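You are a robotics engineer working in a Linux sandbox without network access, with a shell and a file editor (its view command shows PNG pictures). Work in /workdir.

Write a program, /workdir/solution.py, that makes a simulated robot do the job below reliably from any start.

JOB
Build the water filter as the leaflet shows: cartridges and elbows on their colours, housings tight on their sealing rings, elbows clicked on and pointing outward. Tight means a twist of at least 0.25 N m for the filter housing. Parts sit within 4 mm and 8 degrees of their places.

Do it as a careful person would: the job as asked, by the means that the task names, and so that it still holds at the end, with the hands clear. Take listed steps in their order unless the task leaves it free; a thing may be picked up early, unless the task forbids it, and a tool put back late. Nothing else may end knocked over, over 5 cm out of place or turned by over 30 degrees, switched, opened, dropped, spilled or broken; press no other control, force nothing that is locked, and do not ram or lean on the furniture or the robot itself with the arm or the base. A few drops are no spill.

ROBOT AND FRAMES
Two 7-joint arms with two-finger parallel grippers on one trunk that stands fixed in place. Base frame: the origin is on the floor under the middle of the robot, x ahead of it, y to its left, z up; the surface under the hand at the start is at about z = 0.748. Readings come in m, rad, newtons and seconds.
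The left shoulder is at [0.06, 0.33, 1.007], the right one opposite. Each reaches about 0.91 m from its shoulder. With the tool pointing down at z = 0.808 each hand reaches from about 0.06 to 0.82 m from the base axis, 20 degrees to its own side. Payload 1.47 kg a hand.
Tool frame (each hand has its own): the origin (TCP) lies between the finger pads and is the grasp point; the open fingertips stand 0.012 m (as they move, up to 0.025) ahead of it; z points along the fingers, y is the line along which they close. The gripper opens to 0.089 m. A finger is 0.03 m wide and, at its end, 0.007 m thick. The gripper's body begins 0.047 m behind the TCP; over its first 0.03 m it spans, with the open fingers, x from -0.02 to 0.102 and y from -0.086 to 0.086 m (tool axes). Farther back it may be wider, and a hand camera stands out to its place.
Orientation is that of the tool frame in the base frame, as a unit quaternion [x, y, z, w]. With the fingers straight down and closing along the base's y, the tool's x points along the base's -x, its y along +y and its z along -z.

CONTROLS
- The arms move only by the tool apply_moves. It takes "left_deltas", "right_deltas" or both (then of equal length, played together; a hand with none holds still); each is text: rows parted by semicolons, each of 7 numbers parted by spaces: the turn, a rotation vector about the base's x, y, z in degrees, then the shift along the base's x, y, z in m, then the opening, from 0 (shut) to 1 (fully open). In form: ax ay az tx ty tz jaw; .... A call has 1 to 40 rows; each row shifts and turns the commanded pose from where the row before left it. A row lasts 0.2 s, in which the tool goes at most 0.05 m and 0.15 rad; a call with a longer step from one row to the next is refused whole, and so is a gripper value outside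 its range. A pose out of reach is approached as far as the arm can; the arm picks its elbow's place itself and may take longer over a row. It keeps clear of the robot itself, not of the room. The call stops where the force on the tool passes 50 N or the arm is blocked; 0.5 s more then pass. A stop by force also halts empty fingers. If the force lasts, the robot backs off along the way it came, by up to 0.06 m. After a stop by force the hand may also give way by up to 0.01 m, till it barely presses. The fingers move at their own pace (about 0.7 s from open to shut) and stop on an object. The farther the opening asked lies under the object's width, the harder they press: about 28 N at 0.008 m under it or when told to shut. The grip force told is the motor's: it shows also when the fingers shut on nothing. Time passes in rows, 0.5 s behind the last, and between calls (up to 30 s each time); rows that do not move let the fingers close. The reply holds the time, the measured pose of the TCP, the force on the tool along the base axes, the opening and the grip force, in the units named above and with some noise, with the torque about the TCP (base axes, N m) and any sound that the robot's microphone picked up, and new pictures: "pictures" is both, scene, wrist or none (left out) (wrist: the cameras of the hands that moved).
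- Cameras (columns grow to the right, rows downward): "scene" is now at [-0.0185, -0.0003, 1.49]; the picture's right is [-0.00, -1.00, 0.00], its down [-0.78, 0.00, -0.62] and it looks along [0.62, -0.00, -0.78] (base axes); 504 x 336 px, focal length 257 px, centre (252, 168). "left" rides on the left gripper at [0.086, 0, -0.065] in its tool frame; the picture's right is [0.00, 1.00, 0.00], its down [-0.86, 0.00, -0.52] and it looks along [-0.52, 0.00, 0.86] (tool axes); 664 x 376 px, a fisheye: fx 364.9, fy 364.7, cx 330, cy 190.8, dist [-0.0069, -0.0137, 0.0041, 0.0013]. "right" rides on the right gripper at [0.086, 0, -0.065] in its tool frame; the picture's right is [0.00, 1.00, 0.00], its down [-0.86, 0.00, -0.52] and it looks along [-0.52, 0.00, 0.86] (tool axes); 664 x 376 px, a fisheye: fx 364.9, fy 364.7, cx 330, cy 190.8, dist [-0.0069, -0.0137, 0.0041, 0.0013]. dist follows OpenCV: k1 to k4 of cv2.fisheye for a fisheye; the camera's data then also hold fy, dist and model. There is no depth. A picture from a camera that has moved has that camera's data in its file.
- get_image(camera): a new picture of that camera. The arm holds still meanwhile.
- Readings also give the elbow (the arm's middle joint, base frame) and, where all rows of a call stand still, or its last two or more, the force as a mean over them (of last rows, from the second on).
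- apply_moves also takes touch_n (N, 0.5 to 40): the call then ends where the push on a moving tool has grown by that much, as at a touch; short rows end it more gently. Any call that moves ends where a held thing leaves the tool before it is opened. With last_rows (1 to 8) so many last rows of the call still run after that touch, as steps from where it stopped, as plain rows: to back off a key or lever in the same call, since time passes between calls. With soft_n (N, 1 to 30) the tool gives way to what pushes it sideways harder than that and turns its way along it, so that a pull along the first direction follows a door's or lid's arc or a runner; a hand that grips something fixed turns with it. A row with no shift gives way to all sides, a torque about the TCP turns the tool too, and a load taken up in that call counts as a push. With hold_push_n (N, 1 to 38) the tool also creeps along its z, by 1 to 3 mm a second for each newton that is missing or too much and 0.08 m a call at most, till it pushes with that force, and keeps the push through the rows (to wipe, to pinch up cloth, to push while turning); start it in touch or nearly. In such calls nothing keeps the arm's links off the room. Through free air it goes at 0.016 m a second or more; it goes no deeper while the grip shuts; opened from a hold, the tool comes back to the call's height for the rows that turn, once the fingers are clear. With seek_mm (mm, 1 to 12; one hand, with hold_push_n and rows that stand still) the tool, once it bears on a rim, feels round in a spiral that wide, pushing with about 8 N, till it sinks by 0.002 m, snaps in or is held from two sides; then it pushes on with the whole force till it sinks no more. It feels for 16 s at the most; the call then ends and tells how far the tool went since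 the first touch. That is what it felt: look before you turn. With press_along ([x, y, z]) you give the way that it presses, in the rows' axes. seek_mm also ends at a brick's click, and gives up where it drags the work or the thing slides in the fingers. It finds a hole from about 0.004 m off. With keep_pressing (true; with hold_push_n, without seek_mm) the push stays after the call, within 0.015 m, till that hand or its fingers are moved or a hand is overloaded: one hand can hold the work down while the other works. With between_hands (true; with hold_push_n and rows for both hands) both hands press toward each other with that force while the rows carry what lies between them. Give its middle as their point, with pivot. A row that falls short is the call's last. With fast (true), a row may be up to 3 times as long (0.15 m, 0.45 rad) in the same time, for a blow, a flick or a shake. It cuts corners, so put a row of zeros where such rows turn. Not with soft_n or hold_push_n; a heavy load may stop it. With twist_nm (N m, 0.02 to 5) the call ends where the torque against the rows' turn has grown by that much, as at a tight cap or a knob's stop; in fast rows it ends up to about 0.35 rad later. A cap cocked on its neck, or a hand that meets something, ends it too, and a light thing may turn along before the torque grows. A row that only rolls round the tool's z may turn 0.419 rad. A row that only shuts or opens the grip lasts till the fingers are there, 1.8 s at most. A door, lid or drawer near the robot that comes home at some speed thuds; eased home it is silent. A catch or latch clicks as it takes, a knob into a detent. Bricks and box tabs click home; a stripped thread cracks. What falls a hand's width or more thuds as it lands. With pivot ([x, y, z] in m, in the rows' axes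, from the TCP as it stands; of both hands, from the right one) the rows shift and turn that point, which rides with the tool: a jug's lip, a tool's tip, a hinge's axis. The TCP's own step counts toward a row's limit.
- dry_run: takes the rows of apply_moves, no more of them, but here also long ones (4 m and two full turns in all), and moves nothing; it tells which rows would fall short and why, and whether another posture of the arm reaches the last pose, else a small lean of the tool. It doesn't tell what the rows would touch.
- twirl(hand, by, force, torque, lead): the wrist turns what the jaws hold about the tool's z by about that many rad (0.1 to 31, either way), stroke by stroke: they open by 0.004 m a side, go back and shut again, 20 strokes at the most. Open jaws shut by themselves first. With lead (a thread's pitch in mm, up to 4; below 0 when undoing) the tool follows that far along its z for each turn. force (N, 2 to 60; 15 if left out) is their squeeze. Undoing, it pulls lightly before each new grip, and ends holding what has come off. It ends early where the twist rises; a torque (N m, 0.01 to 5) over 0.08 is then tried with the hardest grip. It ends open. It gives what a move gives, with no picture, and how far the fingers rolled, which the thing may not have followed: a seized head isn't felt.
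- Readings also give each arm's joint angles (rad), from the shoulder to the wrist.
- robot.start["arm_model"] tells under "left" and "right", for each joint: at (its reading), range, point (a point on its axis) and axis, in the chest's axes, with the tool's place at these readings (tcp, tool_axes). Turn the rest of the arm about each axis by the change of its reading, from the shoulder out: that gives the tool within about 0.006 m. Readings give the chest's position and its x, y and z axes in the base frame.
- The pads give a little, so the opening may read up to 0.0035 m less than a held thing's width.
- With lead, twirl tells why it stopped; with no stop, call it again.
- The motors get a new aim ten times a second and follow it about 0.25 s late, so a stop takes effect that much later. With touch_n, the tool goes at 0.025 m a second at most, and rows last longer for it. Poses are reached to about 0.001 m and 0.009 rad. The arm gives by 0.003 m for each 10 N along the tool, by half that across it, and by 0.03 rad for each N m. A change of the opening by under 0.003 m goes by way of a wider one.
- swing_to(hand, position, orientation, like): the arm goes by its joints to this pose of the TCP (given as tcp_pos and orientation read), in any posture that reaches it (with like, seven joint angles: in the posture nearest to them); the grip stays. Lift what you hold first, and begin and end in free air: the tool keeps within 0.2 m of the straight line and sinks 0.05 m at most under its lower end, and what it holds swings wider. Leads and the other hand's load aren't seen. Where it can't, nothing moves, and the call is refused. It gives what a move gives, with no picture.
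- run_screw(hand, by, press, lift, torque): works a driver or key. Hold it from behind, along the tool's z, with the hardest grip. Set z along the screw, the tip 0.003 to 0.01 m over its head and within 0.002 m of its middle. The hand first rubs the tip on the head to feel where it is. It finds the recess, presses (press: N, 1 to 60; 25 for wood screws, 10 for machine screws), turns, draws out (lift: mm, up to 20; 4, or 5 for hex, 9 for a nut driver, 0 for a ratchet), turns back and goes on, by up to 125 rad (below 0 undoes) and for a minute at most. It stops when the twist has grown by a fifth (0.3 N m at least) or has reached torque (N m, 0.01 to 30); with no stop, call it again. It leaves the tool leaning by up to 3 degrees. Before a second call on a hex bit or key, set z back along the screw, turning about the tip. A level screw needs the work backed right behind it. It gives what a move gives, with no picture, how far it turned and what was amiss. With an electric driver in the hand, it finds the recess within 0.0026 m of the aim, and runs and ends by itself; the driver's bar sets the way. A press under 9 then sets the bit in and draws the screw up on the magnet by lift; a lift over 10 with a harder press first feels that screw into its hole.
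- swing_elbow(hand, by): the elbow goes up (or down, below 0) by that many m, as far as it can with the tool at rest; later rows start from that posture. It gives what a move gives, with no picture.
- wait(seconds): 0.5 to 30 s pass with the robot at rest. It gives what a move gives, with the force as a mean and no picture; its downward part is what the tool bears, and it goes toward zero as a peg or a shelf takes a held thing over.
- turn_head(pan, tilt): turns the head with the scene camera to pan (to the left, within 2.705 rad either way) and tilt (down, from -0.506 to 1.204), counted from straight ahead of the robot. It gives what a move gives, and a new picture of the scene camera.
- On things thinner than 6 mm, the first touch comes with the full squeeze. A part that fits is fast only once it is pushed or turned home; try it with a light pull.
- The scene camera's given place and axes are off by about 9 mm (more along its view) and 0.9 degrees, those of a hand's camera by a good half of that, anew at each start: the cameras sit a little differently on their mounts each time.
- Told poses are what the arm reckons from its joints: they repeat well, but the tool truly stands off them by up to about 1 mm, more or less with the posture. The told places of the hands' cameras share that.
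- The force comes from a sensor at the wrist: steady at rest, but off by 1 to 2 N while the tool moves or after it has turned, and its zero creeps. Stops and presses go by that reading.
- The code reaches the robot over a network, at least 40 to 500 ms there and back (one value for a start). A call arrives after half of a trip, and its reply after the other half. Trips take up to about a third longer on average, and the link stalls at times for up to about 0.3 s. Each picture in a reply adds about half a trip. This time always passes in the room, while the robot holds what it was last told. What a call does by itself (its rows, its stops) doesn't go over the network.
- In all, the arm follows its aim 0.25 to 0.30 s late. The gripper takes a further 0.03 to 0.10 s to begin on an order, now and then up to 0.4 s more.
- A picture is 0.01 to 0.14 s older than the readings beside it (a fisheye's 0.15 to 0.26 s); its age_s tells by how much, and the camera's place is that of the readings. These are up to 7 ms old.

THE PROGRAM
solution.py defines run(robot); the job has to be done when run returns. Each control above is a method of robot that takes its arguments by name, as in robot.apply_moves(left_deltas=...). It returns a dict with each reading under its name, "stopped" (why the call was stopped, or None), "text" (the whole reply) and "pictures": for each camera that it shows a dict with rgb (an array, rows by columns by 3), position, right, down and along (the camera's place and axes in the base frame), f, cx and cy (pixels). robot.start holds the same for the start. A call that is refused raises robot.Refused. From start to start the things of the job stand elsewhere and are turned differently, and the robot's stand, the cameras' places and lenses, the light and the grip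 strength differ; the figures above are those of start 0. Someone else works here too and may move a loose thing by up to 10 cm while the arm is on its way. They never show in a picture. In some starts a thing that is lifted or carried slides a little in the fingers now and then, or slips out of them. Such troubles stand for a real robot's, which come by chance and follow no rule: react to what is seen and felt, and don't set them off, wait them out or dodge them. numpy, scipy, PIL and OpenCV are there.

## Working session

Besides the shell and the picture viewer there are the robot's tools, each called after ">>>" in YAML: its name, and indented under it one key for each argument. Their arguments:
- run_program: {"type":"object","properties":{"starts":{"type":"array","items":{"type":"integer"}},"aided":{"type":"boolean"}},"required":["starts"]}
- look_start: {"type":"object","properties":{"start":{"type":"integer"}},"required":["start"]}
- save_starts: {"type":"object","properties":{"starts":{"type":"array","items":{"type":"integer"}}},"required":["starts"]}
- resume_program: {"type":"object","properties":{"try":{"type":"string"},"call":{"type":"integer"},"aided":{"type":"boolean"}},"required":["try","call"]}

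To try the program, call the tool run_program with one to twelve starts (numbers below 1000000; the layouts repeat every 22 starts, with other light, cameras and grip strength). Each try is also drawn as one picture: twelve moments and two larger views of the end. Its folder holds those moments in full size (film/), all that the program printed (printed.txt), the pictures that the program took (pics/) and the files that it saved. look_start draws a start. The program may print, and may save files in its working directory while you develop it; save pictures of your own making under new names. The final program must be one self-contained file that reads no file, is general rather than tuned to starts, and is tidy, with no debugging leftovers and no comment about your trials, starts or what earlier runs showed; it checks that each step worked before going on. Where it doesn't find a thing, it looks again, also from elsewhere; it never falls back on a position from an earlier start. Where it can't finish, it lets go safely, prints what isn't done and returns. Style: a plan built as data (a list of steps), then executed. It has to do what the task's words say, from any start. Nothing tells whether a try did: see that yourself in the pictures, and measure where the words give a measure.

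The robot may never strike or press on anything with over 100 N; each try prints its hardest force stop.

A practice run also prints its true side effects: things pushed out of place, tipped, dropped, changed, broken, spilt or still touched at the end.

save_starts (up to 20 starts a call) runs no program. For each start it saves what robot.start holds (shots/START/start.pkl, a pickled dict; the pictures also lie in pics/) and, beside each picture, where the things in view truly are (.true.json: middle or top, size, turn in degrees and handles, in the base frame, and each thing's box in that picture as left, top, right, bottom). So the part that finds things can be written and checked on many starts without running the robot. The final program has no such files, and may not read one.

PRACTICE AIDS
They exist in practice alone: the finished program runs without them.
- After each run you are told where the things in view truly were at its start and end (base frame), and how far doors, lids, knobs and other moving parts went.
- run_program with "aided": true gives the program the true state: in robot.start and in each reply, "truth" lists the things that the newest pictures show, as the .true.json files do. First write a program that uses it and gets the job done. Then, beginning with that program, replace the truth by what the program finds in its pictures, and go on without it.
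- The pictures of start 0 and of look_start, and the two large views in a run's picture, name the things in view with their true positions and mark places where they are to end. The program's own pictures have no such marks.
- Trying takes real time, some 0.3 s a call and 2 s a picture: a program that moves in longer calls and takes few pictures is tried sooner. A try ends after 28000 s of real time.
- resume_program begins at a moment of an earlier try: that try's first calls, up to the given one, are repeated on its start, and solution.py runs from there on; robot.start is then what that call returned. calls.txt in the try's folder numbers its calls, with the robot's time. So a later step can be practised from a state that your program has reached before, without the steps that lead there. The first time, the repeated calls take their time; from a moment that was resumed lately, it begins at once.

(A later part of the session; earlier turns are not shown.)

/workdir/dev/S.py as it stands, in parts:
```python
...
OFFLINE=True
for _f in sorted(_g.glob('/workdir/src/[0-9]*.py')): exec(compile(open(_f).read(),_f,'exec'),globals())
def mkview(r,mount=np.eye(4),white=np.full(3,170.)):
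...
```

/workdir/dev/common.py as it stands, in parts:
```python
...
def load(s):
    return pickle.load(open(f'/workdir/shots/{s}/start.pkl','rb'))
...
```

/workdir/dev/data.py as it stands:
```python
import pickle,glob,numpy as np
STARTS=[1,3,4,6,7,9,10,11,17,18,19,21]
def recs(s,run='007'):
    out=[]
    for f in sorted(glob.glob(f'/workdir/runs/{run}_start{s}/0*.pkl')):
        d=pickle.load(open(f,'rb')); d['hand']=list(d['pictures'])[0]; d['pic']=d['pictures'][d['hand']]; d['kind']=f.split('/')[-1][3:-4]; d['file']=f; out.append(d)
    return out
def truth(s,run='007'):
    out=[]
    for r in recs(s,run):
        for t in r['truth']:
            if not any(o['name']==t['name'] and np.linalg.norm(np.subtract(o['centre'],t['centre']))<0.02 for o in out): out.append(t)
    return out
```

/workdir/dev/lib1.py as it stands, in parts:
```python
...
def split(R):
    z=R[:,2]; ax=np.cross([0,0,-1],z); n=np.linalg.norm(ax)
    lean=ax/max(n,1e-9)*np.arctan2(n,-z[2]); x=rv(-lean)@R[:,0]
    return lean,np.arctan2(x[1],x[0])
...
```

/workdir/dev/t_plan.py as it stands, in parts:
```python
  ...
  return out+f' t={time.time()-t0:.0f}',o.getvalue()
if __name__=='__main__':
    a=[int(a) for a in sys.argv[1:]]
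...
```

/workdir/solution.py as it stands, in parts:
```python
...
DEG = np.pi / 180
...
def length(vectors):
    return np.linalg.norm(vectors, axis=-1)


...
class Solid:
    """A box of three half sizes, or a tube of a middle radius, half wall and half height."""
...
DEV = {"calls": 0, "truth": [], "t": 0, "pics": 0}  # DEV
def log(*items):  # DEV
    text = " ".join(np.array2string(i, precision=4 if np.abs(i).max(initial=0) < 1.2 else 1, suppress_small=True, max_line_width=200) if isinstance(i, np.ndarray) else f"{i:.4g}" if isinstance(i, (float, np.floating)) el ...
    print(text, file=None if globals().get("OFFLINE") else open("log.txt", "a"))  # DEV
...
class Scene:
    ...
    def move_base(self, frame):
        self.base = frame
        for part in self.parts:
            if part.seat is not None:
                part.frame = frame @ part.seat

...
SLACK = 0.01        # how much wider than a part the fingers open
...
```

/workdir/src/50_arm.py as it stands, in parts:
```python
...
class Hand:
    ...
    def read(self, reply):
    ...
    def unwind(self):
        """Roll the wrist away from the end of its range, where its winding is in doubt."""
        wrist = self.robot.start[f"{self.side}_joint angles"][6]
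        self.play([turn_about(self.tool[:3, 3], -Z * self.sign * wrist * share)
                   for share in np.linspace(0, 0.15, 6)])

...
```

```bash
cd /workdir && python - <<'E'
p='src/50_arm.py'; s=open(p).read()
s=s.replace("-Z * self.sign * wrist * share)\n","-Z * self.sign * wrist * share) @ self.tool\n")
open(p,'w').write(s)
E
cat > dev/build.py <<'E'
import glob,sys,re,pickle,base64
def text(): return ''.join(open(f).read() for f in sorted(glob.glob('/workdir/src/[0-9]*.py')))
def states(run):
    out=[]
    with open(f'/workdir/runs/{run}/states.pkl','rb') as f:
        while True:
            try: out.append(pickle.load(f))
            except EOFError: return out
GUARD='''
_run=run
def run(robot):
    import traceback
    try: _run(robot)
    except Exception as e: log(traceback.format_exc()); print("CRASH",repr(e)[:150])
'''
if __name__=='__main__':
    a=sys.argv[1:]; t=text()
    if a==['final']:
        t=''.join(l for l in t.splitlines(True) if not l.rstrip().endswith('# DEV')); t=re.sub(r'\n{4,}','\n\n\n',t)
    else:
        for f in a:
            if '@' in f:
                run,c=f.split('@'); d=[d for d in states(run) if d['calls']==int(c)][-1]
                t+=f"\nRESUME=pickle.loads(base64.b64decode({base64.b64encode(pickle.dumps(d))!r}))\n"
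            else: t+=open(f).read()
        t+=GUARD
    compile(t,'solution.py','exec'); open('/workdir/solution.py','w').write(t)
E
cat > dev/mock.py <<'E'
import sys,pickle,os,numpy as np,common
OFFLINE=True
exec(compile(open('/workdir/solution.py').read(),'/workdir/solution.py','exec'))
s=int(sys.argv[1]); d=pickle.load(open(f'/workdir/dev/scene{s}.pkl','rb'))
import data; PIC=data.recs(1)[0]['pic']
class Robot:
    class Refused(Exception): pass
    def __init__(self):
        self.start=common.load(s); self.r=dict(self.start)
    def apply_moves(self,**kw):
        r=self.r; r['stopped']=None
        for h in('left','right'):
            if h+'_deltas' not in kw: continue
            rows=np.array([[float(v) for v in row.split()] for row in kw[h+'_deltas'].split(';')]); assert len(rows)<=40
            if (length(rows[:,:3]).max()>.15/DEG) or length(rows[:,3:6]).max()>.05 or not 0<=rows[:,6].min()<=rows[:,6].max()<=1: raise self.Refused(str(rows))
            R=Rotation.from_quat(r[h+'_orientation'])
            for row in rows: R=Rotation.from_rotvec(row[:3]*DEG)*R
            r[h+'_orientation']=R.as_quat().tolist(); r[h+'_tcp_pos']=(r[h+'_tcp_pos']+rows[:,3:6].sum(0)).round(4).tolist()
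            j=rows[-1,6]*.0887
            if j<.001:
                if r[h+'_grasp_force']<5: r[h+'_width']-=SLACK; r[h+'_grasp_force']=28
            else: r[h+'_width']=j; r[h+'_grasp_force']=0
            r['t']+=.2*len(rows)+1
            if r[h+'_grasp_force']>5 and ('touch_n' in kw or 'twist_nm' in kw and np.random.rand()<.3): r['stopped']='the force on the tool changed by as much as was asked'
        return dict(r)
    def get_image(self,camera): return {'pictures':{camera:PIC},'stopped':None}
def rate(kind,colour,frame,*a,**k): return .9,frame
def refine(shape,frame,*a,**k): return .9,frame
def fit_fingers(*a): pass
def calibrate(c,v,b): return b
Scene.find_base=lambda self,*a:self.move_base(d['base'])
def ff(self,v): self.board,self.leaflet,self.table=d['board'],d['leaflet'],Solid(*d['table'])
Scene.find_fixtures=ff
def fp(self,*a):
    names=['red elbow','blue elbow','white cartridge','black cartridge','blue cartridge']+['ring']*3+['housing']*3; left=list(zip(names,d['parts']))
    for p in self.parts:
        k=[i for i,(n,f) in enumerate(left) if n in p.name][0]; f=left.pop(k)[1]
        if not p.known: p.frame,p.known=f,True
Scene.find_parts=fp
run(Robot())
E
python dev/build.py dev/x1.py; cd dev; export OMP_NUM_THREADS=1 OPENBLAS_NUM_THREADS=1; python mock.py 1 > o.txt; grep -vE "^  #|^confirm|^inspect|^sight|^line|height" o.txt | cut -c1-200; tail -3 o.txt | cut -c1-200
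```

```text
===== red elbow
leg housing right tilt -90 w 0.059 cost 0.03428 0.0007211 0.035 to [0.356  0.056  0.7775] [-1.  0.  0.] False
leg red elbow right tilt -45 w 0.028 cost 0.7306 0.7939 4.762 to [ 0.544 -0.156  0.76 ] [0. 0. 1.] False
leg red elbow left tilt 15 w 0.02 cost 0.02655 1.211 1.238 to [0.6609 0.2587 0.805 ] [0. 0. 1.] True
t: 0.0
left_tcp_pos: [0.4129, 0.2087, 1.0892]
left_orientation: [-0.001, 1.0, -0.001, 0.001]
left_contact_force: [0.0, 0.0, 0.0]
left_moment: [0.0, 0.0, 0.0]
left_width: 0.0888
left_grasp_force: 0.0
left_joint angles: [1.492, -0.62, -0.831, 2.021, -0.445, 1.567, -2.375]
left_elbow: [0.087, 0.4741, 1.2659]
right_tcp_pos: [0.4472, -0.1192, 1.0403]
right_orientation: [0.0, 1.0, 0.0, 0.0]
right_contact_force: [0.0, 0.0, 0.0]
right_moment: [0.0, 0.0, 0.0]
right_width: 0.0888
right_grasp_force: 0.1
right_joint angles: [0.726, -0.133, -0.215, 1.974, -0.03, 1.299, -2.62]
right_elbow: [0.0759, -0.3299, 1.3038]
chest position: [0.0001, 0.0001, 1.0069]
chest axes: [[1.0, 0.0004, 0.0], [-0.0004, 1.0, 0.0], [0.0, 0.0, 1.0]]
head pan, tilt: [0.04, 0.922]
VERIFY red elbow 0.9 [0. 0. 1.] [0. 0. 0.] 
===== blue elbow
leg blue elbow left tilt 0 w 0.02 cost 1.872 1.491 3.363 to [ 0.6616 -0.0373  0.805 ] [0. 0. 1.] True
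t: 0.0
left_tcp_pos: [0.4129, 0.2087, 1.0892]
left_orientation: [-0.001, 1.0, -0.001, 0.001]
left_contact_force: [0.0, 0.0, 0.0]
left_moment: [0.0, 0.0, 0.0]
left_width: 0.0888
left_grasp_force: 0.0
left_joint angles: [1.492, -0.62, -0.831, 2.021, -0.445, 1.567, -2.375]
left_elbow: [0.087, 0.4741, 1.2659]
right_tcp_pos: [0.4472, -0.1192, 1.0403]
right_orientation: [0.0, 1.0, 0.0, 0.0]
right_contact_force: [0.0, 0.0, 0.0]
right_moment: [0.0, 0.0, 0.0]
right_width: 0.0888
right_grasp_force: 0.1
right_joint angles: [0.726, -0.133, -0.215, 1.974, -0.03, 1.299, -2.62]
right_elbow: [0.0759, -0.3299, 1.3038]
chest position: [0.0001, 0.0001, 1.0069]
chest axes: [[1.0, 0.0004, 0.0], [-0.0004, 1.0, 0.0], [0.0, 0.0, 1.0]]
head pan, tilt: [0.04, 0.922]
VERIFY blue elbow 0.9 [0. 0. 1.] [0. 0. 0.] 
===== ring
leg ring left tilt 0 w 0.059 cost 0.9969 1.673 2.67 to [0.6915 0.0228 0.804 ] [0. 0. 1.] True
VERIFY ring 0.9 [0. 0. 0.] [0. 0. 0.] 
===== blue cartridge
leg blue cartridge left tilt 15 w 0.0345 cost 0.0299 0.03998 0.06989 to [0.6915 0.0228 0.805 ] [0. 0. 1.] True
VERIFY blue cartridge 0.9 [0. 0. 1.] [0. 0. 0.] 
===== housing
leg housing right tilt 120 w 0.059 cost 0.1284 0.1565 3.51 to [ 0.344  -0.184   0.7775] [0.5   0.866 0.   ] False
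leg housing left tilt -30 w 0.059 cost 0.4316 0.7955 1.227 to [0.6915 0.0228 0.808 ] [0. 0. 1.] True
   height [0.0427 0.0217 0.0542] 
  #137 get_image
inspect housing 0.9 [-0.  0. -0.] [0. 0. 0.] 
```

>>> run_program:
  starts: [0,3,10,7]
  aided: true

```text
start 0: the program ran to its end; ended at 260 s after 115 calls; force stops 0; side effects: filter bowl is still touched; picture: runs/010_start0/film.png
truly, at the start (base frame, m): filter base middle [0.67, 0.04, 0.79], turned -90.0 degrees; sealing ring middle [0.525, 0.13, 0.77], turned -90.0 degrees; white filter cartridge middle [0.761, 0.141, 0.8], turned -176.0 degrees; sealing ring middle [0.525, 0.04, 0.77], turned -90.0 degrees; black filter cartridge middle [0.72, 0.405, 0.788], turned 33.0 degrees; sealing ring middle [0.525, -0.05, 0.77], turned -90.0 degrees; blue filter cartridge middle [0.478, 0.206, 0.8], turned 113.0 degrees; filter housing middle [0.405, -0.138, 0.777], turned 96.0 degrees; filter housing middle [0.757, -0.178, 0.809], turned 81.0 degrees; filter housing middle [0.556, -0.289, 0.809], turned -146.0 degrees; red elbow connector middle [0.45, -0.033, 0.764], turned -12.0 degrees; blue elbow connector middle [0.439, 0.12, 0.764], turned 0.0 degrees; green draining board middle [0.62, 0.04, 0.758], turned -90.0 degrees
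truly, at the end (base frame, m): filter base middle [0.67, 0.04, 0.79], turned -90.0 degrees; sealing ring middle [0.525, 0.13, 0.77], turned -90.0 degrees; white filter cartridge middle [0.761, 0.141, 0.8], turned -176.0 degrees; sealing ring middle [0.525, 0.04, 0.77], turned -90.0 degrees; black filter cartridge middle [0.72, 0.405, 0.788], turned 33.0 degrees; sealing ring middle [0.684, -0.052, 0.812], turned -25.0 degrees; blue filter cartridge middle [0.682, -0.048, 0.836], turned 94.0 degrees; filter housing middle [0.682, -0.046, 0.866], turned -97.0 degrees; filter housing middle [0.757, -0.178, 0.809], turned 81.0 degrees; filter housing middle [0.556, -0.289, 0.809], turned -146.0 degrees; red elbow connector middle [0.652, 0.192, 0.815], turned -90.0 degrees; blue elbow connector middle [0.652, -0.111, 0.815], turned -90.0 degrees; green draining board middle [0.62, 0.04, 0.758], turned -90.0 degrees; water filter leaflet middle [0.92, 0.009, 0.881], turned -90.0 degrees

start 3: the program ran to its end; ended at 193 s after 72 calls; force stops 0; side effects: none; picture: runs/010_start3/film.png
truly, at the start (base frame, m): filter base middle [0.715, -0.051, 0.79], turned -87.0 degrees; sealing ring middle [0.566, 0.031, 0.77], turned -87.0 degrees; white filter cartridge middle [0.452, -0.076, 0.766], turned -83.0 degrees; sealing ring middle [0.57, -0.059, 0.77], turned -87.0 degrees; black filter cartridge middle [0.772, 0.356, 0.788], turned 49.0 degrees; sealing ring middle [0.575, -0.149, 0.77], turned -87.0 degrees; blue filter cartridge middle [0.633, 0.218, 0.8], turned -102.0 degrees; filter housing middle [0.738, -0.417, 0.797], turned -77.0 degrees; filter housing middle [0.618, -0.335, 0.809], turned 30.0 degrees; filter housing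 middle [0.46, -0.283, 0.778], turned -80.0 degrees; red elbow connector middle [0.743, -0.284, 0.776], turned 37.0 degrees; blue elbow connector middle [0.483, 0.09, 0.757], turned -85.0 degrees; green draining board middle [0.665, -0.054, 0.758], turned -87.0 degrees
truly, at the end (base frame, m): filter base middle [0.715, -0.051, 0.79], turned -87.0 degrees; sealing ring middle [0.566, 0.031, 0.77], turned -87.0 degrees; white filter cartridge middle [0.452, -0.076, 0.766], turned -83.0 degrees; sealing ring middle [0.57, -0.059, 0.77], turned -87.0 degrees; black filter cartridge middle [0.772, 0.356, 0.788], turned 49.0 degrees; sealing ring middle [0.575, -0.149, 0.77], turned -87.0 degrees; blue filter cartridge middle [0.633, 0.217, 0.8], turned -102.0 degrees; filter housing middle [0.618, -0.335, 0.809], turned 30.0 degrees; filter housing middle [0.46, -0.283, 0.778], turned -80.0 degrees; red elbow connector middle [0.689, 0.099, 0.815], turned -87.0 degrees; blue elbow connector middle [0.336, 0.199, 0.764], turned -179.0 degrees; green draining board middle [0.665, -0.054, 0.758], turned -87.0 degrees
CRASH Refused('row 1 steps farther than a row can; nothing moved')

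start 10: the program ran to its end; ended at 364 s after 159 calls; force stops 0; side effects: filter bowl is still touched; picture: runs/010_start10/film.png
truly, at the start (base frame, m): filter base middle [0.67, 0.09, 0.79], turned -90.0 degrees; sealing ring middle [0.525, 0.18, 0.77], turned -90.0 degrees; white filter cartridge middle [0.492, 0.361, 0.8], turned -97.0 degrees; sealing ring middle [0.525, 0.09, 0.77], turned -90.0 degrees; black filter cartridge middle [0.435, 0.298, 0.788], turned 148.0 degrees; sealing ring middle [0.525, 0.0, 0.77], turned -90.0 degrees; blue filter cartridge middle [0.574, 0.332, 0.8], turned -160.0 degrees; filter housing middle [0.437, 0.054, 0.797], turned -45.0 degrees; filter housing middle [0.484, -0.191, 0.809], turned -169.0 degrees; filter housing middle [0.725, -0.132, 0.809], turned -90.0 degrees; red elbow connector middle [0.575, -0.263, 0.757], turned 2.0 degrees; blue elbow connector middle [0.538, 0.437, 0.757], turned -171.0 degrees; green draining board middle [0.62, 0.09, 0.758], turned -90.0 degrees
truly, at the end (base frame, m): filter base middle [0.67, 0.09, 0.79], turned -90.0 degrees; sealing ring middle [0.525, 0.18, 0.77], turned -90.0 degrees; sealing ring middle [0.525, 0.09, 0.77], turned -90.0 degrees; black filter cartridge middle [0.435, 0.298, 0.788], turned 148.0 degrees; sealing ring middle [0.686, 0.003, 0.815], turned -132.0 degrees; blue filter cartridge middle [0.683, 0.002, 0.836], turned -170.0 degrees; filter housing middle [0.437, 0.054, 0.797], turned -45.0 degrees; filter housing middle [0.685, 0.005, 0.867], turned -108.0 degrees; filter housing middle [0.725, -0.132, 0.809], turned -90.0 degrees; red elbow connector middle [0.652, 0.242, 0.816], turned -90.0 degrees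; blue elbow connector middle [0.651, -0.052, 0.826], turned -110.0 degrees; green draining board middle [0.62, 0.09, 0.758], turned -90.0 degrees; water filter leaflet middle [0.894, 0.074, 0.881], turned -92.0 degrees

start 7: the program ran to its end; ended at 282 s after 132 calls; force stops 0; side effects: filter bowl is still touched; picture: runs/010_start7/film.png
truly, at the start (base frame, m): filter base middle [0.67, -0.06, 0.79], turned -90.0 degrees; sealing ring middle [0.525, 0.03, 0.77], turned -90.0 degrees; white filter cartridge middle [0.5, 0.221, 0.8], turned 45.0 degrees; sealing ring middle [0.525, -0.06, 0.77], turned -90.0 degrees; black filter cartridge middle [0.608, 0.302, 0.788], turned -67.0 degrees; sealing ring middle [0.525, -0.15, 0.77], turned -90.0 degrees; blue filter cartridge middle [0.525, 0.108, 0.8], turned -69.0 degrees; filter housing middle [0.54, -0.376, 0.809], turned 57.0 degrees; filter housing middle [0.403, -0.26, 0.777], turned -85.0 degrees; filter housing middle [0.823, -0.389, 0.777], turned -109.0 degrees; red elbow connector middle [0.646, -0.271, 0.776], turned -77.0 degrees; blue elbow connector middle [0.44, -0.104, 0.764], turned 17.0 degrees; green draining board middle [0.62, -0.06, 0.758], turned -90.0 degrees
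truly, at the end (base frame, m): filter base middle [0.67, -0.06, 0.79], turned -90.0 degrees; sealing ring middle [0.525, 0.03, 0.77], turned -90.0 degrees; white filter cartridge middle [0.5, 0.221, 0.8], turned 45.0 degrees; sealing ring middle [0.525, -0.06, 0.77], turned -90.0 degrees; black filter cartridge middle [0.608, 0.302, 0.788], turned -67.0 degrees; sealing ring middle [0.681, -0.148, 0.813], turned -52.0 degrees; blue filter cartridge middle [0.683, -0.148, 0.836], turned -88.0 degrees; filter housing middle [0.54, -0.376, 0.809], turned 57.0 degrees; filter housing middle [0.403, -0.26, 0.777], turned -85.0 degrees; filter housing middle [0.683, -0.146, 0.865], turned 148.0 degrees; red elbow connector middle [0.661, 0.095, 0.823], turned -101.0 degrees; blue elbow connector middle [0.654, -0.211, 0.816], turned -74.0 degrees; green draining board middle [0.62, -0.06, 0.758], turned -90.0 degrees; water filter leaflet middle [0.89, -0.066, 0.881], turned -90.0 degrees
```

```bash
cd /workdir; cut -c1-260 runs/010_start0/log.txt | sed -n '/=====/,$p' | grep -v get_image
```

```text
===== red elbow
leg red elbow left tilt -15 w 0.02 cost 0.1891 1.186 1.375 to [0.6515 0.19   0.8052] [ 0. -0.  1.] True
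  #25 t86 r n23  p [0.3004, -0.4193, 1.0505] F [-1.7, 0.3, -0.7] M [0.03, -0.26, 0.04] w 0.0887 0.1 ez 1.24  
  #26 t90 l n20  p [0.4563, -0.0326, 0.8287] F [0.0, 0.4, 0.6] M [-0.1, -0.01, -0.01] w 0.0295 0 ez 1.22  
confirm red elbow 0.4995 [ 0.461  -1.0135  0.3873] [ 0.4 -0.   1.4] TRUE err [0.2 0.1 1.6] at [0.45, -0.033, 0.764] tilt 0/0.4 yaw -12.0
  #28 t93 l n10 {'touch_n': 5} p [0.4569, -0.0345, 0.7835] F [0.1, -0.2, -0.2] M [0.03, 0.02, 0.0] w 0.0295 0 ez 1.21  
  #29 t95 l n5  p [0.4569, -0.0345, 0.7835] F [0.1, 0.1, -0.2] M [-0.02, 0.02, 0.0] w 0.0295 0 ez 1.21  
  #30 t97 l n5  p [0.4556, -0.0341, 0.7833] F [0.2, 0.1, 0.3] M [0.01, 0.02, 0.01] w 0.0295 0.1 ez 1.21  
  #31 t98 l n5  p [0.4568, -0.034, 0.7842] F [0.2, 0.4, -0.3] M [-0.05, 0.02, 0.01] w 0.0295 0 ez 1.21  
  #32 t100 l n2  p [0.4568, -0.034, 0.7843] F [0.0, -0.1, 0.1] M [0.03, 0.01, -0.01] w 0.02 28.2 ez 1.21  
  #33 t102 l n6  p [0.4568, -0.0343, 0.8294] F [-0.1, 0.0, -0.4] M [0.02, -0.01, 0.0] w 0.02 28.3 ez 1.22  
  #34 t107 l n24  p [0.6516, 0.1876, 0.8625] F [0.3, 0.0, -0.5] M [0.02, 0.03, 0.03] w 0.02 27.6 ez 1.21  
inspect red elbow 0.7957 [-0.3661 -0.6377 -0.3342] [-0.2617 -0.3273  0.6697] TRUE err [-0.  -0.2  1.3] at [0.652, 0.195, 0.843] tilt 1/0.7 yaw -92.0
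sight base 0.8467 [ 0.6 -1.2 -0.1] [ 0.0727  0.0296 -0.0595] TRUE err [0.3 0.8 0.1] [0.67, 0.04, 0.79] -90.0
line up [  0.5  -2.6 -11.5]
  #36 t109 l n5  p [0.6517, 0.1856, 0.851] F [0.2, -0.2, -0.3] M [0.04, 0.02, 0.02] w 0.02 27.7 ez 1.2  
inspect red elbow 0.7819 [ 0.0422 -0.129  -0.2197] [ 0.1422 -0.0253  0.2427] TRUE err [ 0.3 -0.4  2. ] at [0.652, 0.193, 0.831] tilt 0/0.0 yaw -90.0
sight base 0.8337 [0.0119 0.0917 0.2613] [ 0.141  -0.0035 -0.0652] TRUE err [0.3 0.9 0.3] [0.67, 0.04, 0.79] -90.0
line up [ 0.2231 -0.0303 -0.8312]
  #38 t111 l n5  p [0.6518, 0.1855, 0.8512] F [0.3, 0.0, -0.1] M [0.0, 0.03, 0.02] w 0.02 27.6 ez 1.2  
  #39 t113 l n5  p [0.6518, 0.1856, 0.8499] F [0.2, 0.2, -0.2] M [-0.02, 0.02, 0.01] w 0.02 27.9 ez 1.2  
   height [-0.   0.  18.7] TRUE err [ 0.4 -0.4  1.9] at [0.652, 0.193, 0.83] tilt 0/0.2 yaw -90.0
  #40 t114 l n12 {'touch_n': 4} p [0.6525, 0.1847, 0.8446] F [-0.1, -0.7, -0.4] M [0.04, -0.07, -0.01] w 0.02 28.4 ez 1.2 stopped in row 5 (left hand): the force on the tool changed by as much as was asked 
   height [ 0.3 -0.9 13.4] TRUE err [ 0.9 -0.3  1.5] at [0.652, 0.192, 0.825] tilt 1/0.4 yaw -90.0
  #41 t116 l n6 {'hold_push_n': 8, 'press_along': [0, 0, -1]} p [0.6525, 0.1845, 0.8407] F [-3.8, -0.4, 7.4] M [0.07, 0.13, 0.02] w 0.02 28.5 ez 1.2  
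   height [ 0.3 -1.1  9.5] TRUE err [ 0.9 -0.6  1.6] at [0.652, 0.192, 0.821] tilt 1/0.4 yaw -90.0
  #42 t118 l n6 {'hold_push_n': 14, 'press_along': [0, 0, -1]} p [0.6527, 0.1845, 0.8362] F [-4.8, 0.0, 9.7] M [0.06, 0.18, 0.02] w 0.02 27.9 ez 1.2  {'heard': 'snap'}
   height [ 0.5 -1.   5. ] TRUE err [ 1.1 -0.5  2.2] at [0.652, 0.192, 0.816] tilt 1/0.3 yaw -90.0
  #43 t120 l n6 {'hold_push_n': 20, 'press_along': [0, 0, -1]} p [0.6526, 0.1844, 0.8337] F [-10.0, 1.2, 19.6] M [0.16, 0.28, 0.05] w 0.02 27.9 ez 1.19  
   height [ 0.5 -1.1  2.5] TRUE err [ 1.  -0.6  0.7] at [0.652, 0.192, 0.815] tilt 0/0.2 yaw -90.0
t: 120.1
left_tcp_pos: [0.6526, 0.1844, 0.8337]
left_orientation: [0.71, -0.692, -0.09, -0.091]
left_contact_force: [-10.0, 1.2, 19.6]
left_mean force: [-9.17, 1.13, 17.39]
left_moment: [0.16, 0.28, 0.05]
left_width: 0.02
left_grasp_force: 27.9
left_joint angles: [0.019, 0.726, 0.421, 1.447, -0.56, 1.18, -0.929]
left_elbow: [0.2902, 0.3039, 1.194]
right_tcp_pos: [0.2999, -0.4195, 1.0508]
right_orientation: [1.0, 0.003, 0.0, 0.001]
right_contact_force: [-1.4, 0.2, -0.3]
right_mean force: [-1.47, 0.34, -0.32]
right_moment: [0.03, -0.22, 0.04]
right_width: 0.0887
right_grasp_force: 0.0
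right_joint angles: [0.211, -0.852, -0.367, 2.431, -0.274, 1.531, -0.03]
right_elbow: [-0.12, -0.3881, 1.2369]
left joints allow a turn about the tool's z of: [2.269, -4.712]
chest position: [-0.0006, -0.0002, 1.007]
chest axes: [[1.0, 0.0, 0.0007], [0.0, 1.0, 0.0001], [-0.0007, -0.0001, 1.0]]
head pan, tilt: [-0.003, 0.901]
  #44 t121 l n7 {'touch_n': 3} p [0.6525, 0.1845, 0.8338] F [0.0, -0.5, 0.3] M [0.0, -0.01, 0.0] w 0.02 28.1 ez 1.2 stopped in row 2 (left hand): the force on the tool changed by as much as was asked 
   height [ 0.3 -1.1  2.6] TRUE err [ 0.9 -0.6  0.7] at [0.652, 0.192, 0.815] tilt 0/0.4 yaw -90.0
  #45 t122 l n2  p [0.6525, 0.1853, 0.8339] F [-0.2, -0.1, -0.1] M [0.02, -0.03, -0.01] w 0.0301 0.1 ez 1.19  
  #46 t125 l n7  p [0.6524, 0.1857, 0.8788] F [0.0, 0.2, -0.2] M [-0.03, 0.0, 0.0] w 0.0301 0 ez 1.21  
sight base 0.8834 [-0.1006 -0.0087  0.2831] [0.0074 0.0004 0.0892] TRUE err [0.2 0.9 0.3] [0.67, 0.04, 0.79] -90.0
VERIFY red elbow 0.4845 [-6.9 -1.1  7.5] [-0.9  5.8  0.9] TRUE err [ 0.9 -4.8  4.8] at [0.652, 0.192, 0.815] tilt 0/5.9 yaw -90.0
===== blue elbow
leg blue elbow right tilt 0 w 0.02 cost 0.045 1.245 1.29 to [ 0.6522 -0.1071  0.805 ] [0. 0. 1.] True
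  #48 t130 l n21  p [0.3001, 0.4192, 1.0505] F [0.0, 0.0, 0.2] M [0.0, 0.01, -0.02] w 0.0301 0.1 ez 1.25  
  #49 t135 r n21  p [0.4363, 0.1224, 0.8285] F [-0.7, 0.5, 0.0] M [-0.01, -0.11, 0.04] w 0.0295 0.1 ez 1.23  
confirm blue elbow 0.6561 [ 0.1104 -0.2425 -0.2927] [ 0.0028 -0.1337  0.0795] TRUE err [1.  1.2 1.2] at [0.439, 0.12, 0.764] tilt 0/0.2 yaw 0.0
  #51 t138 r n10 {'touch_n': 5} p [0.436, 0.1212, 0.7834] F [-0.8, -0.4, 0.0] M [0.05, -0.12, 0.0] w 0.0295 0.1 ez 1.21  
  #52 t139 r n2  p [0.436, 0.1212, 0.7834] F [-0.6, -0.3, -0.3] M [0.05, -0.09, 0.0] w 0.02 27.8 ez 1.21  
  #53 t141 r n6  p [0.4364, 0.1213, 0.8289] F [-0.7, -0.2, -0.4] M [0.03, -0.1, -0.01] w 0.02 28 ez 1.23  
  #54 t147 r n26  p [0.6525, -0.1073, 0.8626] F [-0.1, -0.4, -0.2] M [0.05, -0.01, -0.02] w 0.02 28.1 ez 1.21  
inspect blue elbow 0.6371 [-0.763   0.3318 -0.7448] [ 0.0425 -0.2612  0.3369] TRUE err [0.2 0.6 1.2] at [0.652, -0.111, 0.844] tilt 1/0.7 yaw -91.0
sight base 0.8157 [-0.3478  0.7995 -0.2037] [-0.0158 -0.0044  0.0288] TRUE err [-0.1  1.7 -0.2] [0.67, 0.04, 0.79] -90.0
line up [ -0.5   0.4 -12.9]
  #56 t149 r n5  p [0.6517, -0.1072, 0.8499] F [-0.2, -0.6, 0.1] M [0.07, -0.03, -0.01] w 0.02 27.9 ez 1.2  
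  #57 t151 r n5  p [0.6527, -0.1063, 0.8501] F [-0.6, -0.2, -0.3] M [0.02, -0.08, -0.02] w 0.02 28.4 ez 1.2  
inspect blue elbow 0.5942 [-0.5675 -0.1691  0.4961] [-0.3 -1.6  0.1] TRUE err [-0.8  1.5  1.1] at [0.653, -0.11, 0.831] tilt 0/1.6 yaw -91.0
sight base 0.7424 [-0.1428 -0.041  -0.0549] [-0.0301 -0.0328  0.0284] TRUE err [-0.2  1.6 -0.1] [0.67, 0.04, 0.79] -90.0
line up [-0.3 -2.  -0.7]
  #59 t152 r n5  p [0.6523, -0.1074, 0.8493] F [0.2, 0.2, -0.2] M [-0.06, 0.03, -0.02] w 0.02 27.5 ez 1.2  
   height [ 0.4  0.1 18.9] TRUE err [0.1 1.1 1.4] at [0.652, -0.111, 0.83] tilt 1/0.5 yaw -91.0
  #60 t154 r n12 {'touch_n': 4} p [0.6521, -0.1066, 0.8434] F [0.0, 0.3, -0.3] M [0.06, -0.09, 0.0] w 0.02 28.6 ez 1.2 stopped in row 6 (right hand): the force on the tool changed by as much as was asked 
   height [-0.1  0.6 13. ] TRUE err [-0.2  1.7  0.5] at [0.652, -0.111, 0.825] tilt 2/0.2 yaw -90.0
  #61 t156 r n6 {'hold_push_n': 8, 'press_along': [0, 0, -1]} p [0.6521, -0.1068, 0.8398] F [-4.1, -0.2, 7.0] M [0.04, 0.05, 0.0] w 0.02 27.3 ez 1.2  
   height [-0.   0.6  9.4] TRUE err [-0.2  1.6  0.9] at [0.652, -0.111, 0.821] tilt 1/0.1 yaw -90.0
  #62 t158 r n6 {'hold_push_n': 14, 'press_along': [0, 0, -1]} p [0.6522, -0.107, 0.8352] F [-5.6, -0.9, 9.8] M [0.04, 0.12, 0.0] w 0.02 27.9 ez 1.2  {'heard': 'snap'}
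   height [0.1 0.4 4.8] TRUE err [-0.1  1.4  1.3] at [0.652, -0.111, 0.816] tilt 1/0.1 yaw -90.0
  #63 t160 r n6 {'hold_push_n': 20, 'press_along': [0, 0, -1]} p [0.6522, -0.1065, 0.8294] F [-9.4, -1.9, 16.5] M [-0.05, 0.19, 0.0] w 0.02 28.5 ez 1.2  
   height [ 0.0552  0.8894 -1.0375] TRUE err [-0.1  1.9 -3.5] at [0.652, -0.111, 0.815] tilt 0/0.1 yaw -90.0
t: 159.9
left_tcp_pos: [0.2996, 0.4191, 1.0506]
left_orientation: [1.0, 0.0, 0.001, -0.001]
left_contact_force: [-0.7, 0.1, -0.3]
left_mean force: [-0.25, 0.14, -0.03]
left_moment: [-0.02, -0.1, -0.01]
left_width: 0.0301
left_grasp_force: 0.1
left_joint angles: [-0.468, -0.782, 0.077, 2.443, 0.052, 1.477, -0.419]
left_elbow: [-0.089, 0.2501, 1.2519]
right_tcp_pos: [0.6522, -0.1065, 0.8294]
right_orientation: [0.711, -0.703, 0.011, 0.01]
right_contact_force: [-9.4, -1.9, 16.5]
right_mean force: [-8.91, -2.01, 15.55]
right_moment: [-0.05, 0.19, 0.0]
right_width: 0.02
right_grasp_force: 28.5
right_joint angles: [0.473, 0.709, -0.14, 1.438, 0.073, 1.011, 1.887]
right_elbow: [0.268, -0.2321, 1.196]
right joints allow a turn about the tool's z of: [1.396, -5.411]
chest position: [-0.0005, 0.0002, 1.0071]
chest axes: [[1.0, 0.0, 0.0006], [0.0, 1.0, 0.0], [-0.0006, 0.0, 1.0]]
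head pan, tilt: [-0.003, 0.901]
  #64 t161 r n7 {'touch_n': 3} p [0.6522, -0.1065, 0.8293] F [0.3, 0.1, 0.1] M [0.08, 0.01, -0.01] w 0.02 27.6 ez 1.2 stopped in row 2 (right hand): the force on the tool changed by as much as was asked 
   height [ 0.0557  0.792  -1.1402] TRUE err [-0.1  1.8 -3.6] at [0.652, -0.111, 0.815] tilt 0/0.1 yaw -90.0
  #65 t162 r n2  p [0.6521, -0.1074, 0.8295] F [-0.1, 0.0, -0.2] M [0.0, -0.01, -0.01] w 0.0301 0.1 ez 1.2  
  #66 t164 r n6  p [0.6518, -0.1079, 0.874] F [-0.2, 0.1, -0.1] M [-0.02, -0.02, -0.01] w 0.0301 0 ez 1.21  
sight base 0.8721 [0.1632 0.1184 0.1242] [0.0945 0.0233 0.0084] TRUE err [-0.1  1.8  0.1] [0.67, 0.04, 0.79] -90.0
VERIFY blue elbow 0.5934 [ 4.1 -0.7  4.8] [-1.6 -7.2  1.1] TRUE err [-0.2 -0.9  1.4] at [0.652, -0.111, 0.816] tilt 0/7.3 yaw -90.0
===== ring
leg ring right tilt 0 w 0.059 cost 0.936 1.488 2.424 to [ 0.6819 -0.0462  0.804 ] [0. 0. 1.] True
  #68 t170 r n25  p [0.5256, -0.0475, 0.8343] F [-0.1, -0.4, -0.1] M [0.08, -0.02, 0.02] w 0.0691 0 ez 1.26  
confirm ring 0.8527 [ 0.3681 -0.8443  0.04  ] [ 0.0836 -0.3885 -0.4541] TRUE err [0.3 1.1 2.2] at [0.525, -0.05, 0.77] tilt 0/0.3 yaw -90.0
  #70 t174 r n11 {'touch_n': 5} p [0.5258, -0.0492, 0.7884] F [-0.1, 0.3, 0.0] M [-0.04, -0.01, 0.0] w 0.0691 0 ez 1.24  
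  #71 t175 r n5  p [0.5257, -0.0492, 0.7884] F [-0.1, 0.3, -0.1] M [-0.04, -0.02, 0.0] w 0.0691 0.1 ez 1.24  
  #72 t177 r n2  p [0.5249, -0.0487, 0.7886] F [0.0, -0.1, -0.3] M [0.03, 0.0, 0.0] w 0.058 27.8 ez 1.24  
  #73 t179 r n6  p [0.525, -0.0489, 0.8337] F [-0.3, 0.4, -0.1] M [-0.04, -0.06, 0.0] w 0.058 27.6 ez 1.26  
  #74 t184 r n21  p [0.6823, -0.0467, 0.8509] F [0.0, 0.1, 0.3] M [-0.01, 0.0, -0.01] w 0.058 27.1 ez 1.15  
inspect ring 0.474 [ 2.2 -1.1  0.3] [ 0.4 -5.8  0. ] TRUE err [-0.1  1.6 -3.8] at [0.682, -0.047, 0.838] tilt 12/6.0 yaw -30.0
sight base 0.7956 [ 0.7373 -0.5258  0.3419] [ 0.2655  0.1192 -0.0611] TRUE err [0.7 1.2 0.3] [0.67, 0.04, 0.79] -90.0
line up [  0.9  -1.2 -14.6]
  #76 t186 r n7  p [0.6823, -0.0488, 0.8366] F [-0.2, 0.1, -0.6] M [-0.01, -0.04, -0.02] w 0.058 27.8 ez 1.17  
  #77 t188 r n5  p [0.6821, -0.0493, 0.836] F [0.0, 0.0, -0.3] M [0.01, -0.01, -0.01] w 0.058 27.8 ez 1.17  
inspect ring 0.4829 [ 2.1 -0.3 -3.8] [ 3.1 -0.1  0.3] TRUE err [0.5 4.5 0.6] at [0.682, -0.049, 0.823] tilt 13/3.0 yaw -28.0
sight base 0.7906 [-0.0293 -0.2208  0.4328] [0.0782 0.1332 0.0469] TRUE err [0.6 1.  0.4] [0.67, 0.04, 0.79] -90.0
line up [ 0.2 -2.5 -4.5]
  #79 t190 r n6  p [0.6818, -0.0517, 0.8316] F [-0.2, 0.5, -0.4] M [-0.08, -0.04, -0.02] w 0.058 27.7 ez 1.18  
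   height [ 0.  -0.3 20.5] TRUE err [-0.3  4.7  0.1] at [0.683, -0.052, 0.819] tilt 10/0.3 yaw -28.0
  #80 t192 r n6 {'touch_n': 2.5} p [0.6818, -0.0507, 0.8244] F [0.5, -0.2, 0.4] M [0.09, 0.03, 0.01] w 0.058 28.4 ez 1.18 stopped in row 6 (right hand): the force on the tool changed by as much as was asked 
   height [ 0.2  0.8 13.4] TRUE err [-0.2  4.8  0.9] at [0.683, -0.051, 0.811] tilt 11/0.5 yaw -28.0
  #81 t193 r n2  p [0.6818, -0.0507, 0.8244] F [0.2, -0.5, 0.1] M [0.08, 0.03, 0.01] w 0.0677 0 ez 1.18  
  #82 t195 r n7  p [0.6798, -0.0494, 0.8693] F [-0.2, -0.5, 0.0] M [0.07, -0.03, 0.0] w 0.0677 0.1 ez 1.19  
sight base 0.8742 [-0.1139 -0.0207  0.1159] [ 0.1577  0.1014 -0.0152] TRUE err [0.5 1.  0.1] [0.67, 0.04, 0.79] -90.0
VERIFY ring 0.1072 [ 4.3 -0.3  2.3] [-4.   6.1 -0. ] TRUE err [-0.7 -1.6 -8.6] at [0.683, -0.05, 0.809] tilt 22/7.5 yaw -26.0
===== blue cartridge
leg blue cartridge right tilt 15 w 0.0345 cost 0.02659 0.03834 0.06494 to [ 0.6825 -0.047   0.805 ] [0. 0. 1.] True
  #84 t201 r n18  p [0.4755, 0.207, 0.8755] F [-0.2, -0.2, -0.2] M [0.04, -0.04, 0.01] w 0.0448 0.1 ez 1.2  
confirm blue cartridge 0.915 [-0.1765 -0.0136  0.6789] [ 0.0726  0.0343 -0.0816] TRUE err [-0.1  1.4  1.5] at [0.478, 0.206, 0.8] tilt 0/0.2 yaw 113.0
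  #86 t204 r n10 {'touch_n': 5} p [0.4752, 0.207, 0.8317] F [-0.5, -0.3, 0.1] M [0.04, -0.07, 0.01] w 0.0448 0.1 ez 1.19  
  #87 t205 r n2  p [0.4749, 0.2075, 0.8317] F [-0.1, -0.2, 0.1] M [0.03, -0.02, 0.01] w 0.0344 27.7 ez 1.19  
  #88 t207 r n6  p [0.4754, 0.2074, 0.8766] F [0.3, -0.3, -1.1] M [0.04, 0.03, 0.01] w 0.0344 28.2 ez 1.2  
  #89 t212 r n19  p [0.6794, -0.0469, 0.9035] F [0.0, -0.5, -0.8] M [0.07, 0.01, 0.02] w 0.0344 27.6 ez 1.21  
inspect blue cartridge 0.7976 [-0.8 -1.8  0.1] [0.0564 0.0018 0.015 ] TRUE err [0.1 1.9 1. ] at [0.682, -0.048, 0.872] tilt 1/0.5 yaw 93.0
sight base 0.7931 [-0.6599  0.7747 -0.0605] [0.03   0.0109 0.0929] TRUE err [-0.1  1.8 -0.1] [0.67, 0.04, 0.79] -90.0
line up [-0.5 -0.3 -9.5]
  #91 t214 r n5  p [0.6796, -0.0468, 0.894] F [0.0, -0.2, -0.9] M [0.02, 0.0, 0.01] w 0.0344 27.6 ez 1.21  
inspect blue cartridge 0.6692 [-2.9  0.1  1.3] [0.  1.8 0. ] TRUE err [-1.4  0.9 -1.5] at [0.682, -0.047, 0.863] tilt 0/1.8 yaw 93.0
sight base 0.7826 [-0.0064 -0.3557  0.3118] [ 0.0755  0.0139 -0.0183] TRUE err [-0.2  1.4  0.3] [0.67, 0.04, 0.79] -90.0
line up [ 0.1 -0.   1.2]
  #93 t216 r n5  p [0.6819, -0.0472, 0.8952] F [0.3, -0.1, -1.5] M [0.02, 0.03, 0.0] w 0.0344 28.2 ez 1.21  
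   height [-0.3  0.3 26.5] TRUE err [-1.2  1.8 -1.3] at [0.683, -0.048, 0.864] tilt 2/0.2 yaw 93.0
  #94 t218 r n16 {'touch_n': 3} p [0.682, -0.0477, 0.8885] F [-0.5, 0.4, -1.2] M [-0.05, -0.08, -0.01] w 0.0344 27.6 ez 1.2 stopped in row 6 (right hand): the force on the tool changed by as much as was asked 
   height [ 0.4 -0.2 19.8] TRUE err [-1.8  1.2 -1. ] at [0.684, -0.048, 0.857] tilt 2/0.3 yaw 93.0
  #95 t219 r n2  p [0.682, -0.0476, 0.8886] F [0.0, -0.1, 0.0] M [0.02, 0.0, 0.01] w 0.0448 0 ez 1.2  
  #96 t221 r n7  p [0.682, -0.0477, 0.9336] F [-0.3, -0.1, -0.2] M [0.02, -0.04, 0.0] w 0.0448 0 ez 1.21  
sight base 0.8286 [-0.0442 -0.1332  0.2418] [ 0.0423 -0.001  -0.0258] TRUE err [-0.2  1.3  0.2] [0.67, 0.04, 0.79] -90.0
VERIFY blue cartridge 0.8168 [0.1 0.2 1.2] [-0.3298  0.2557 -0.003 ] TRUE err [0.3 1.  1.4] at [0.682, -0.048, 0.836] tilt 0/0.4 yaw 94.0
===== housing
leg housing left tilt -30 w 0.059 cost 0.6169 0.9112 1.528 to [ 0.6818 -0.0467  0.808 ] [0. 0. 1.] True
  #98 t226 r n17  p [0.3, -0.42, 1.0498] F [-0.1, -0.3, 0.6] M [0.04, 0.0, 0.01] w 0.0448 0.1 ez 1.24  
  #99 t232 l n22  p [0.3694, -0.1491, 0.8263] F [-0.7, 0.2, -0.2] M [-0.01, -0.07, -0.03] w 0.0688 0.1 ez 1.21  
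confirm housing 0.6941 [-1.3 -1.6 -0.4] [-0.0279  0.2752  0.1349] TRUE err [-0.3 -0.1  1.3] at [0.405, -0.138, 0.777] tilt 90/89.7 yaw 96.0
  #101 t235 l n10 {'touch_n': 5} p [0.368, -0.1426, 0.7823] F [0.1, -0.2, 0.0] M [0.01, 0.01, 0.02] w 0.0688 0.2 ez 1.19  
  #102 t236 l n5  p [0.3669, -0.1424, 0.7821] F [0.2, -0.1, 0.0] M [0.01, 0.02, 0.02] w 0.0688 0.1 ez 1.19  
  #103 t238 l n2  p [0.3668, -0.1424, 0.7822] F [0.1, 0.0, -0.1] M [0.02, -0.01, 0.01] w 0.0589 28.3 ez 1.19  
  #104 t240 l n6  p [0.3681, -0.1502, 0.8258] F [0.2, -0.1, -0.8] M [0.0, 0.02, 0.0] w 0.0589 27.8 ez 1.21  
  #105 t246 l n26  p [0.6813, -0.0428, 0.9791] F [0.1, -0.6, -0.9] M [0.08, 0.01, -0.02] w 0.0589 27.6 ez 1.19  
inspect housing 0.6905 [-1.1374  0.2136  1.1837] [-0.2119  0.9814  0.1273] TRUE err [0.8 0.2 0.4] at [0.682, -0.047, 0.94] tilt 1/1.5 yaw -96.0
sight base 0.8155 [ 0.7461  0.2914 -0.1025] [ 0.045   0.0136 -0.0004] TRUE err [ 0.6  1.6 -0.1] [0.67, 0.04, 0.79] -90.0
line up [-0.4 -0.9 -7.1]
  #107 t248 l n5  p [0.681, -0.0414, 0.9722] F [0.4, -0.2, -0.9] M [0.05, 0.05, -0.04] w 0.0589 27.7 ez 1.19  
  #108 t250 l n5  p [0.681, -0.0414, 0.9721] F [0.3, -0.4, -0.8] M [0.07, 0.04, -0.03] w 0.0589 28 ez 1.19  
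  #109 t251 l n5  p [0.6819, -0.0417, 0.9718] F [0.3, -0.2, -0.2] M [0.09, 0.05, -0.03] w 0.0589 28.1 ez 1.19  
  #110 t253 l n5  p [0.6812, -0.0417, 0.9717] F [0.3, -0.5, -0.9] M [0.08, 0.03, -0.03] w 0.0589 27.7 ez 1.19  
  #111 t257 l n15 {'touch_n': 4} p [0.6806, -0.0409, 0.9057] F [0.5, 0.8, -0.6] M [0.01, -0.04, 0.0] w 0.0589 27.6 ez 1.17  
inspect housing 0.5862 [-0.2249  0.4021 -0.0449] [-0.0047  0.1473  0.0034] TRUE err [ 1.3 -0.1  0.3] at [0.681, -0.046, 0.867] tilt 1/0.2 yaw -96.0
sight base 0.7702 [0.3908 0.1937 0.3179] [-0.0327  0.0831 -0.0367] TRUE err [0.9 1.8 0.3] [0.67, 0.04, 0.79] -90.0
line up [ 0.8042 -0.0742 -0.9531]
  #113 t259 l n5  p [0.6815, -0.0408, 0.9051] F [0.1, 0.5, 0.9] M [0.0, -0.01, -0.01] w 0.0589 27.6 ez 1.17  
   height [-0.   0.  20.9] TRUE err [ 1.1 -0.1 -0.3] at [0.682, -0.046, 0.867] tilt 1/0.3 yaw -96.0
  #114 t260 l n12 {'touch_n': 3} p [0.681, -0.0411, 0.905] F [-0.4, 0.4, 0.7] M [0.06, -0.01, 0.02] w 0.0589 27.1 ez 1.17 stopped in row 3 (left hand): the force on the tool changed by as much as was asked 
   height [-0.2  0.2 20.7] TRUE err [ 0.8 -0.2  0.6] at [0.682, -0.046, 0.866] tilt 1/0.1 yaw -97.0
inspect housing 0.6037 [ 0.2007 -0.2056  0.0175] [-0.0832  0.0441  0.0517] TRUE err [ 0.6 -0.   0.5] at [0.682, -0.046, 0.866] tilt 1/0.2 yaw -97.0
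```

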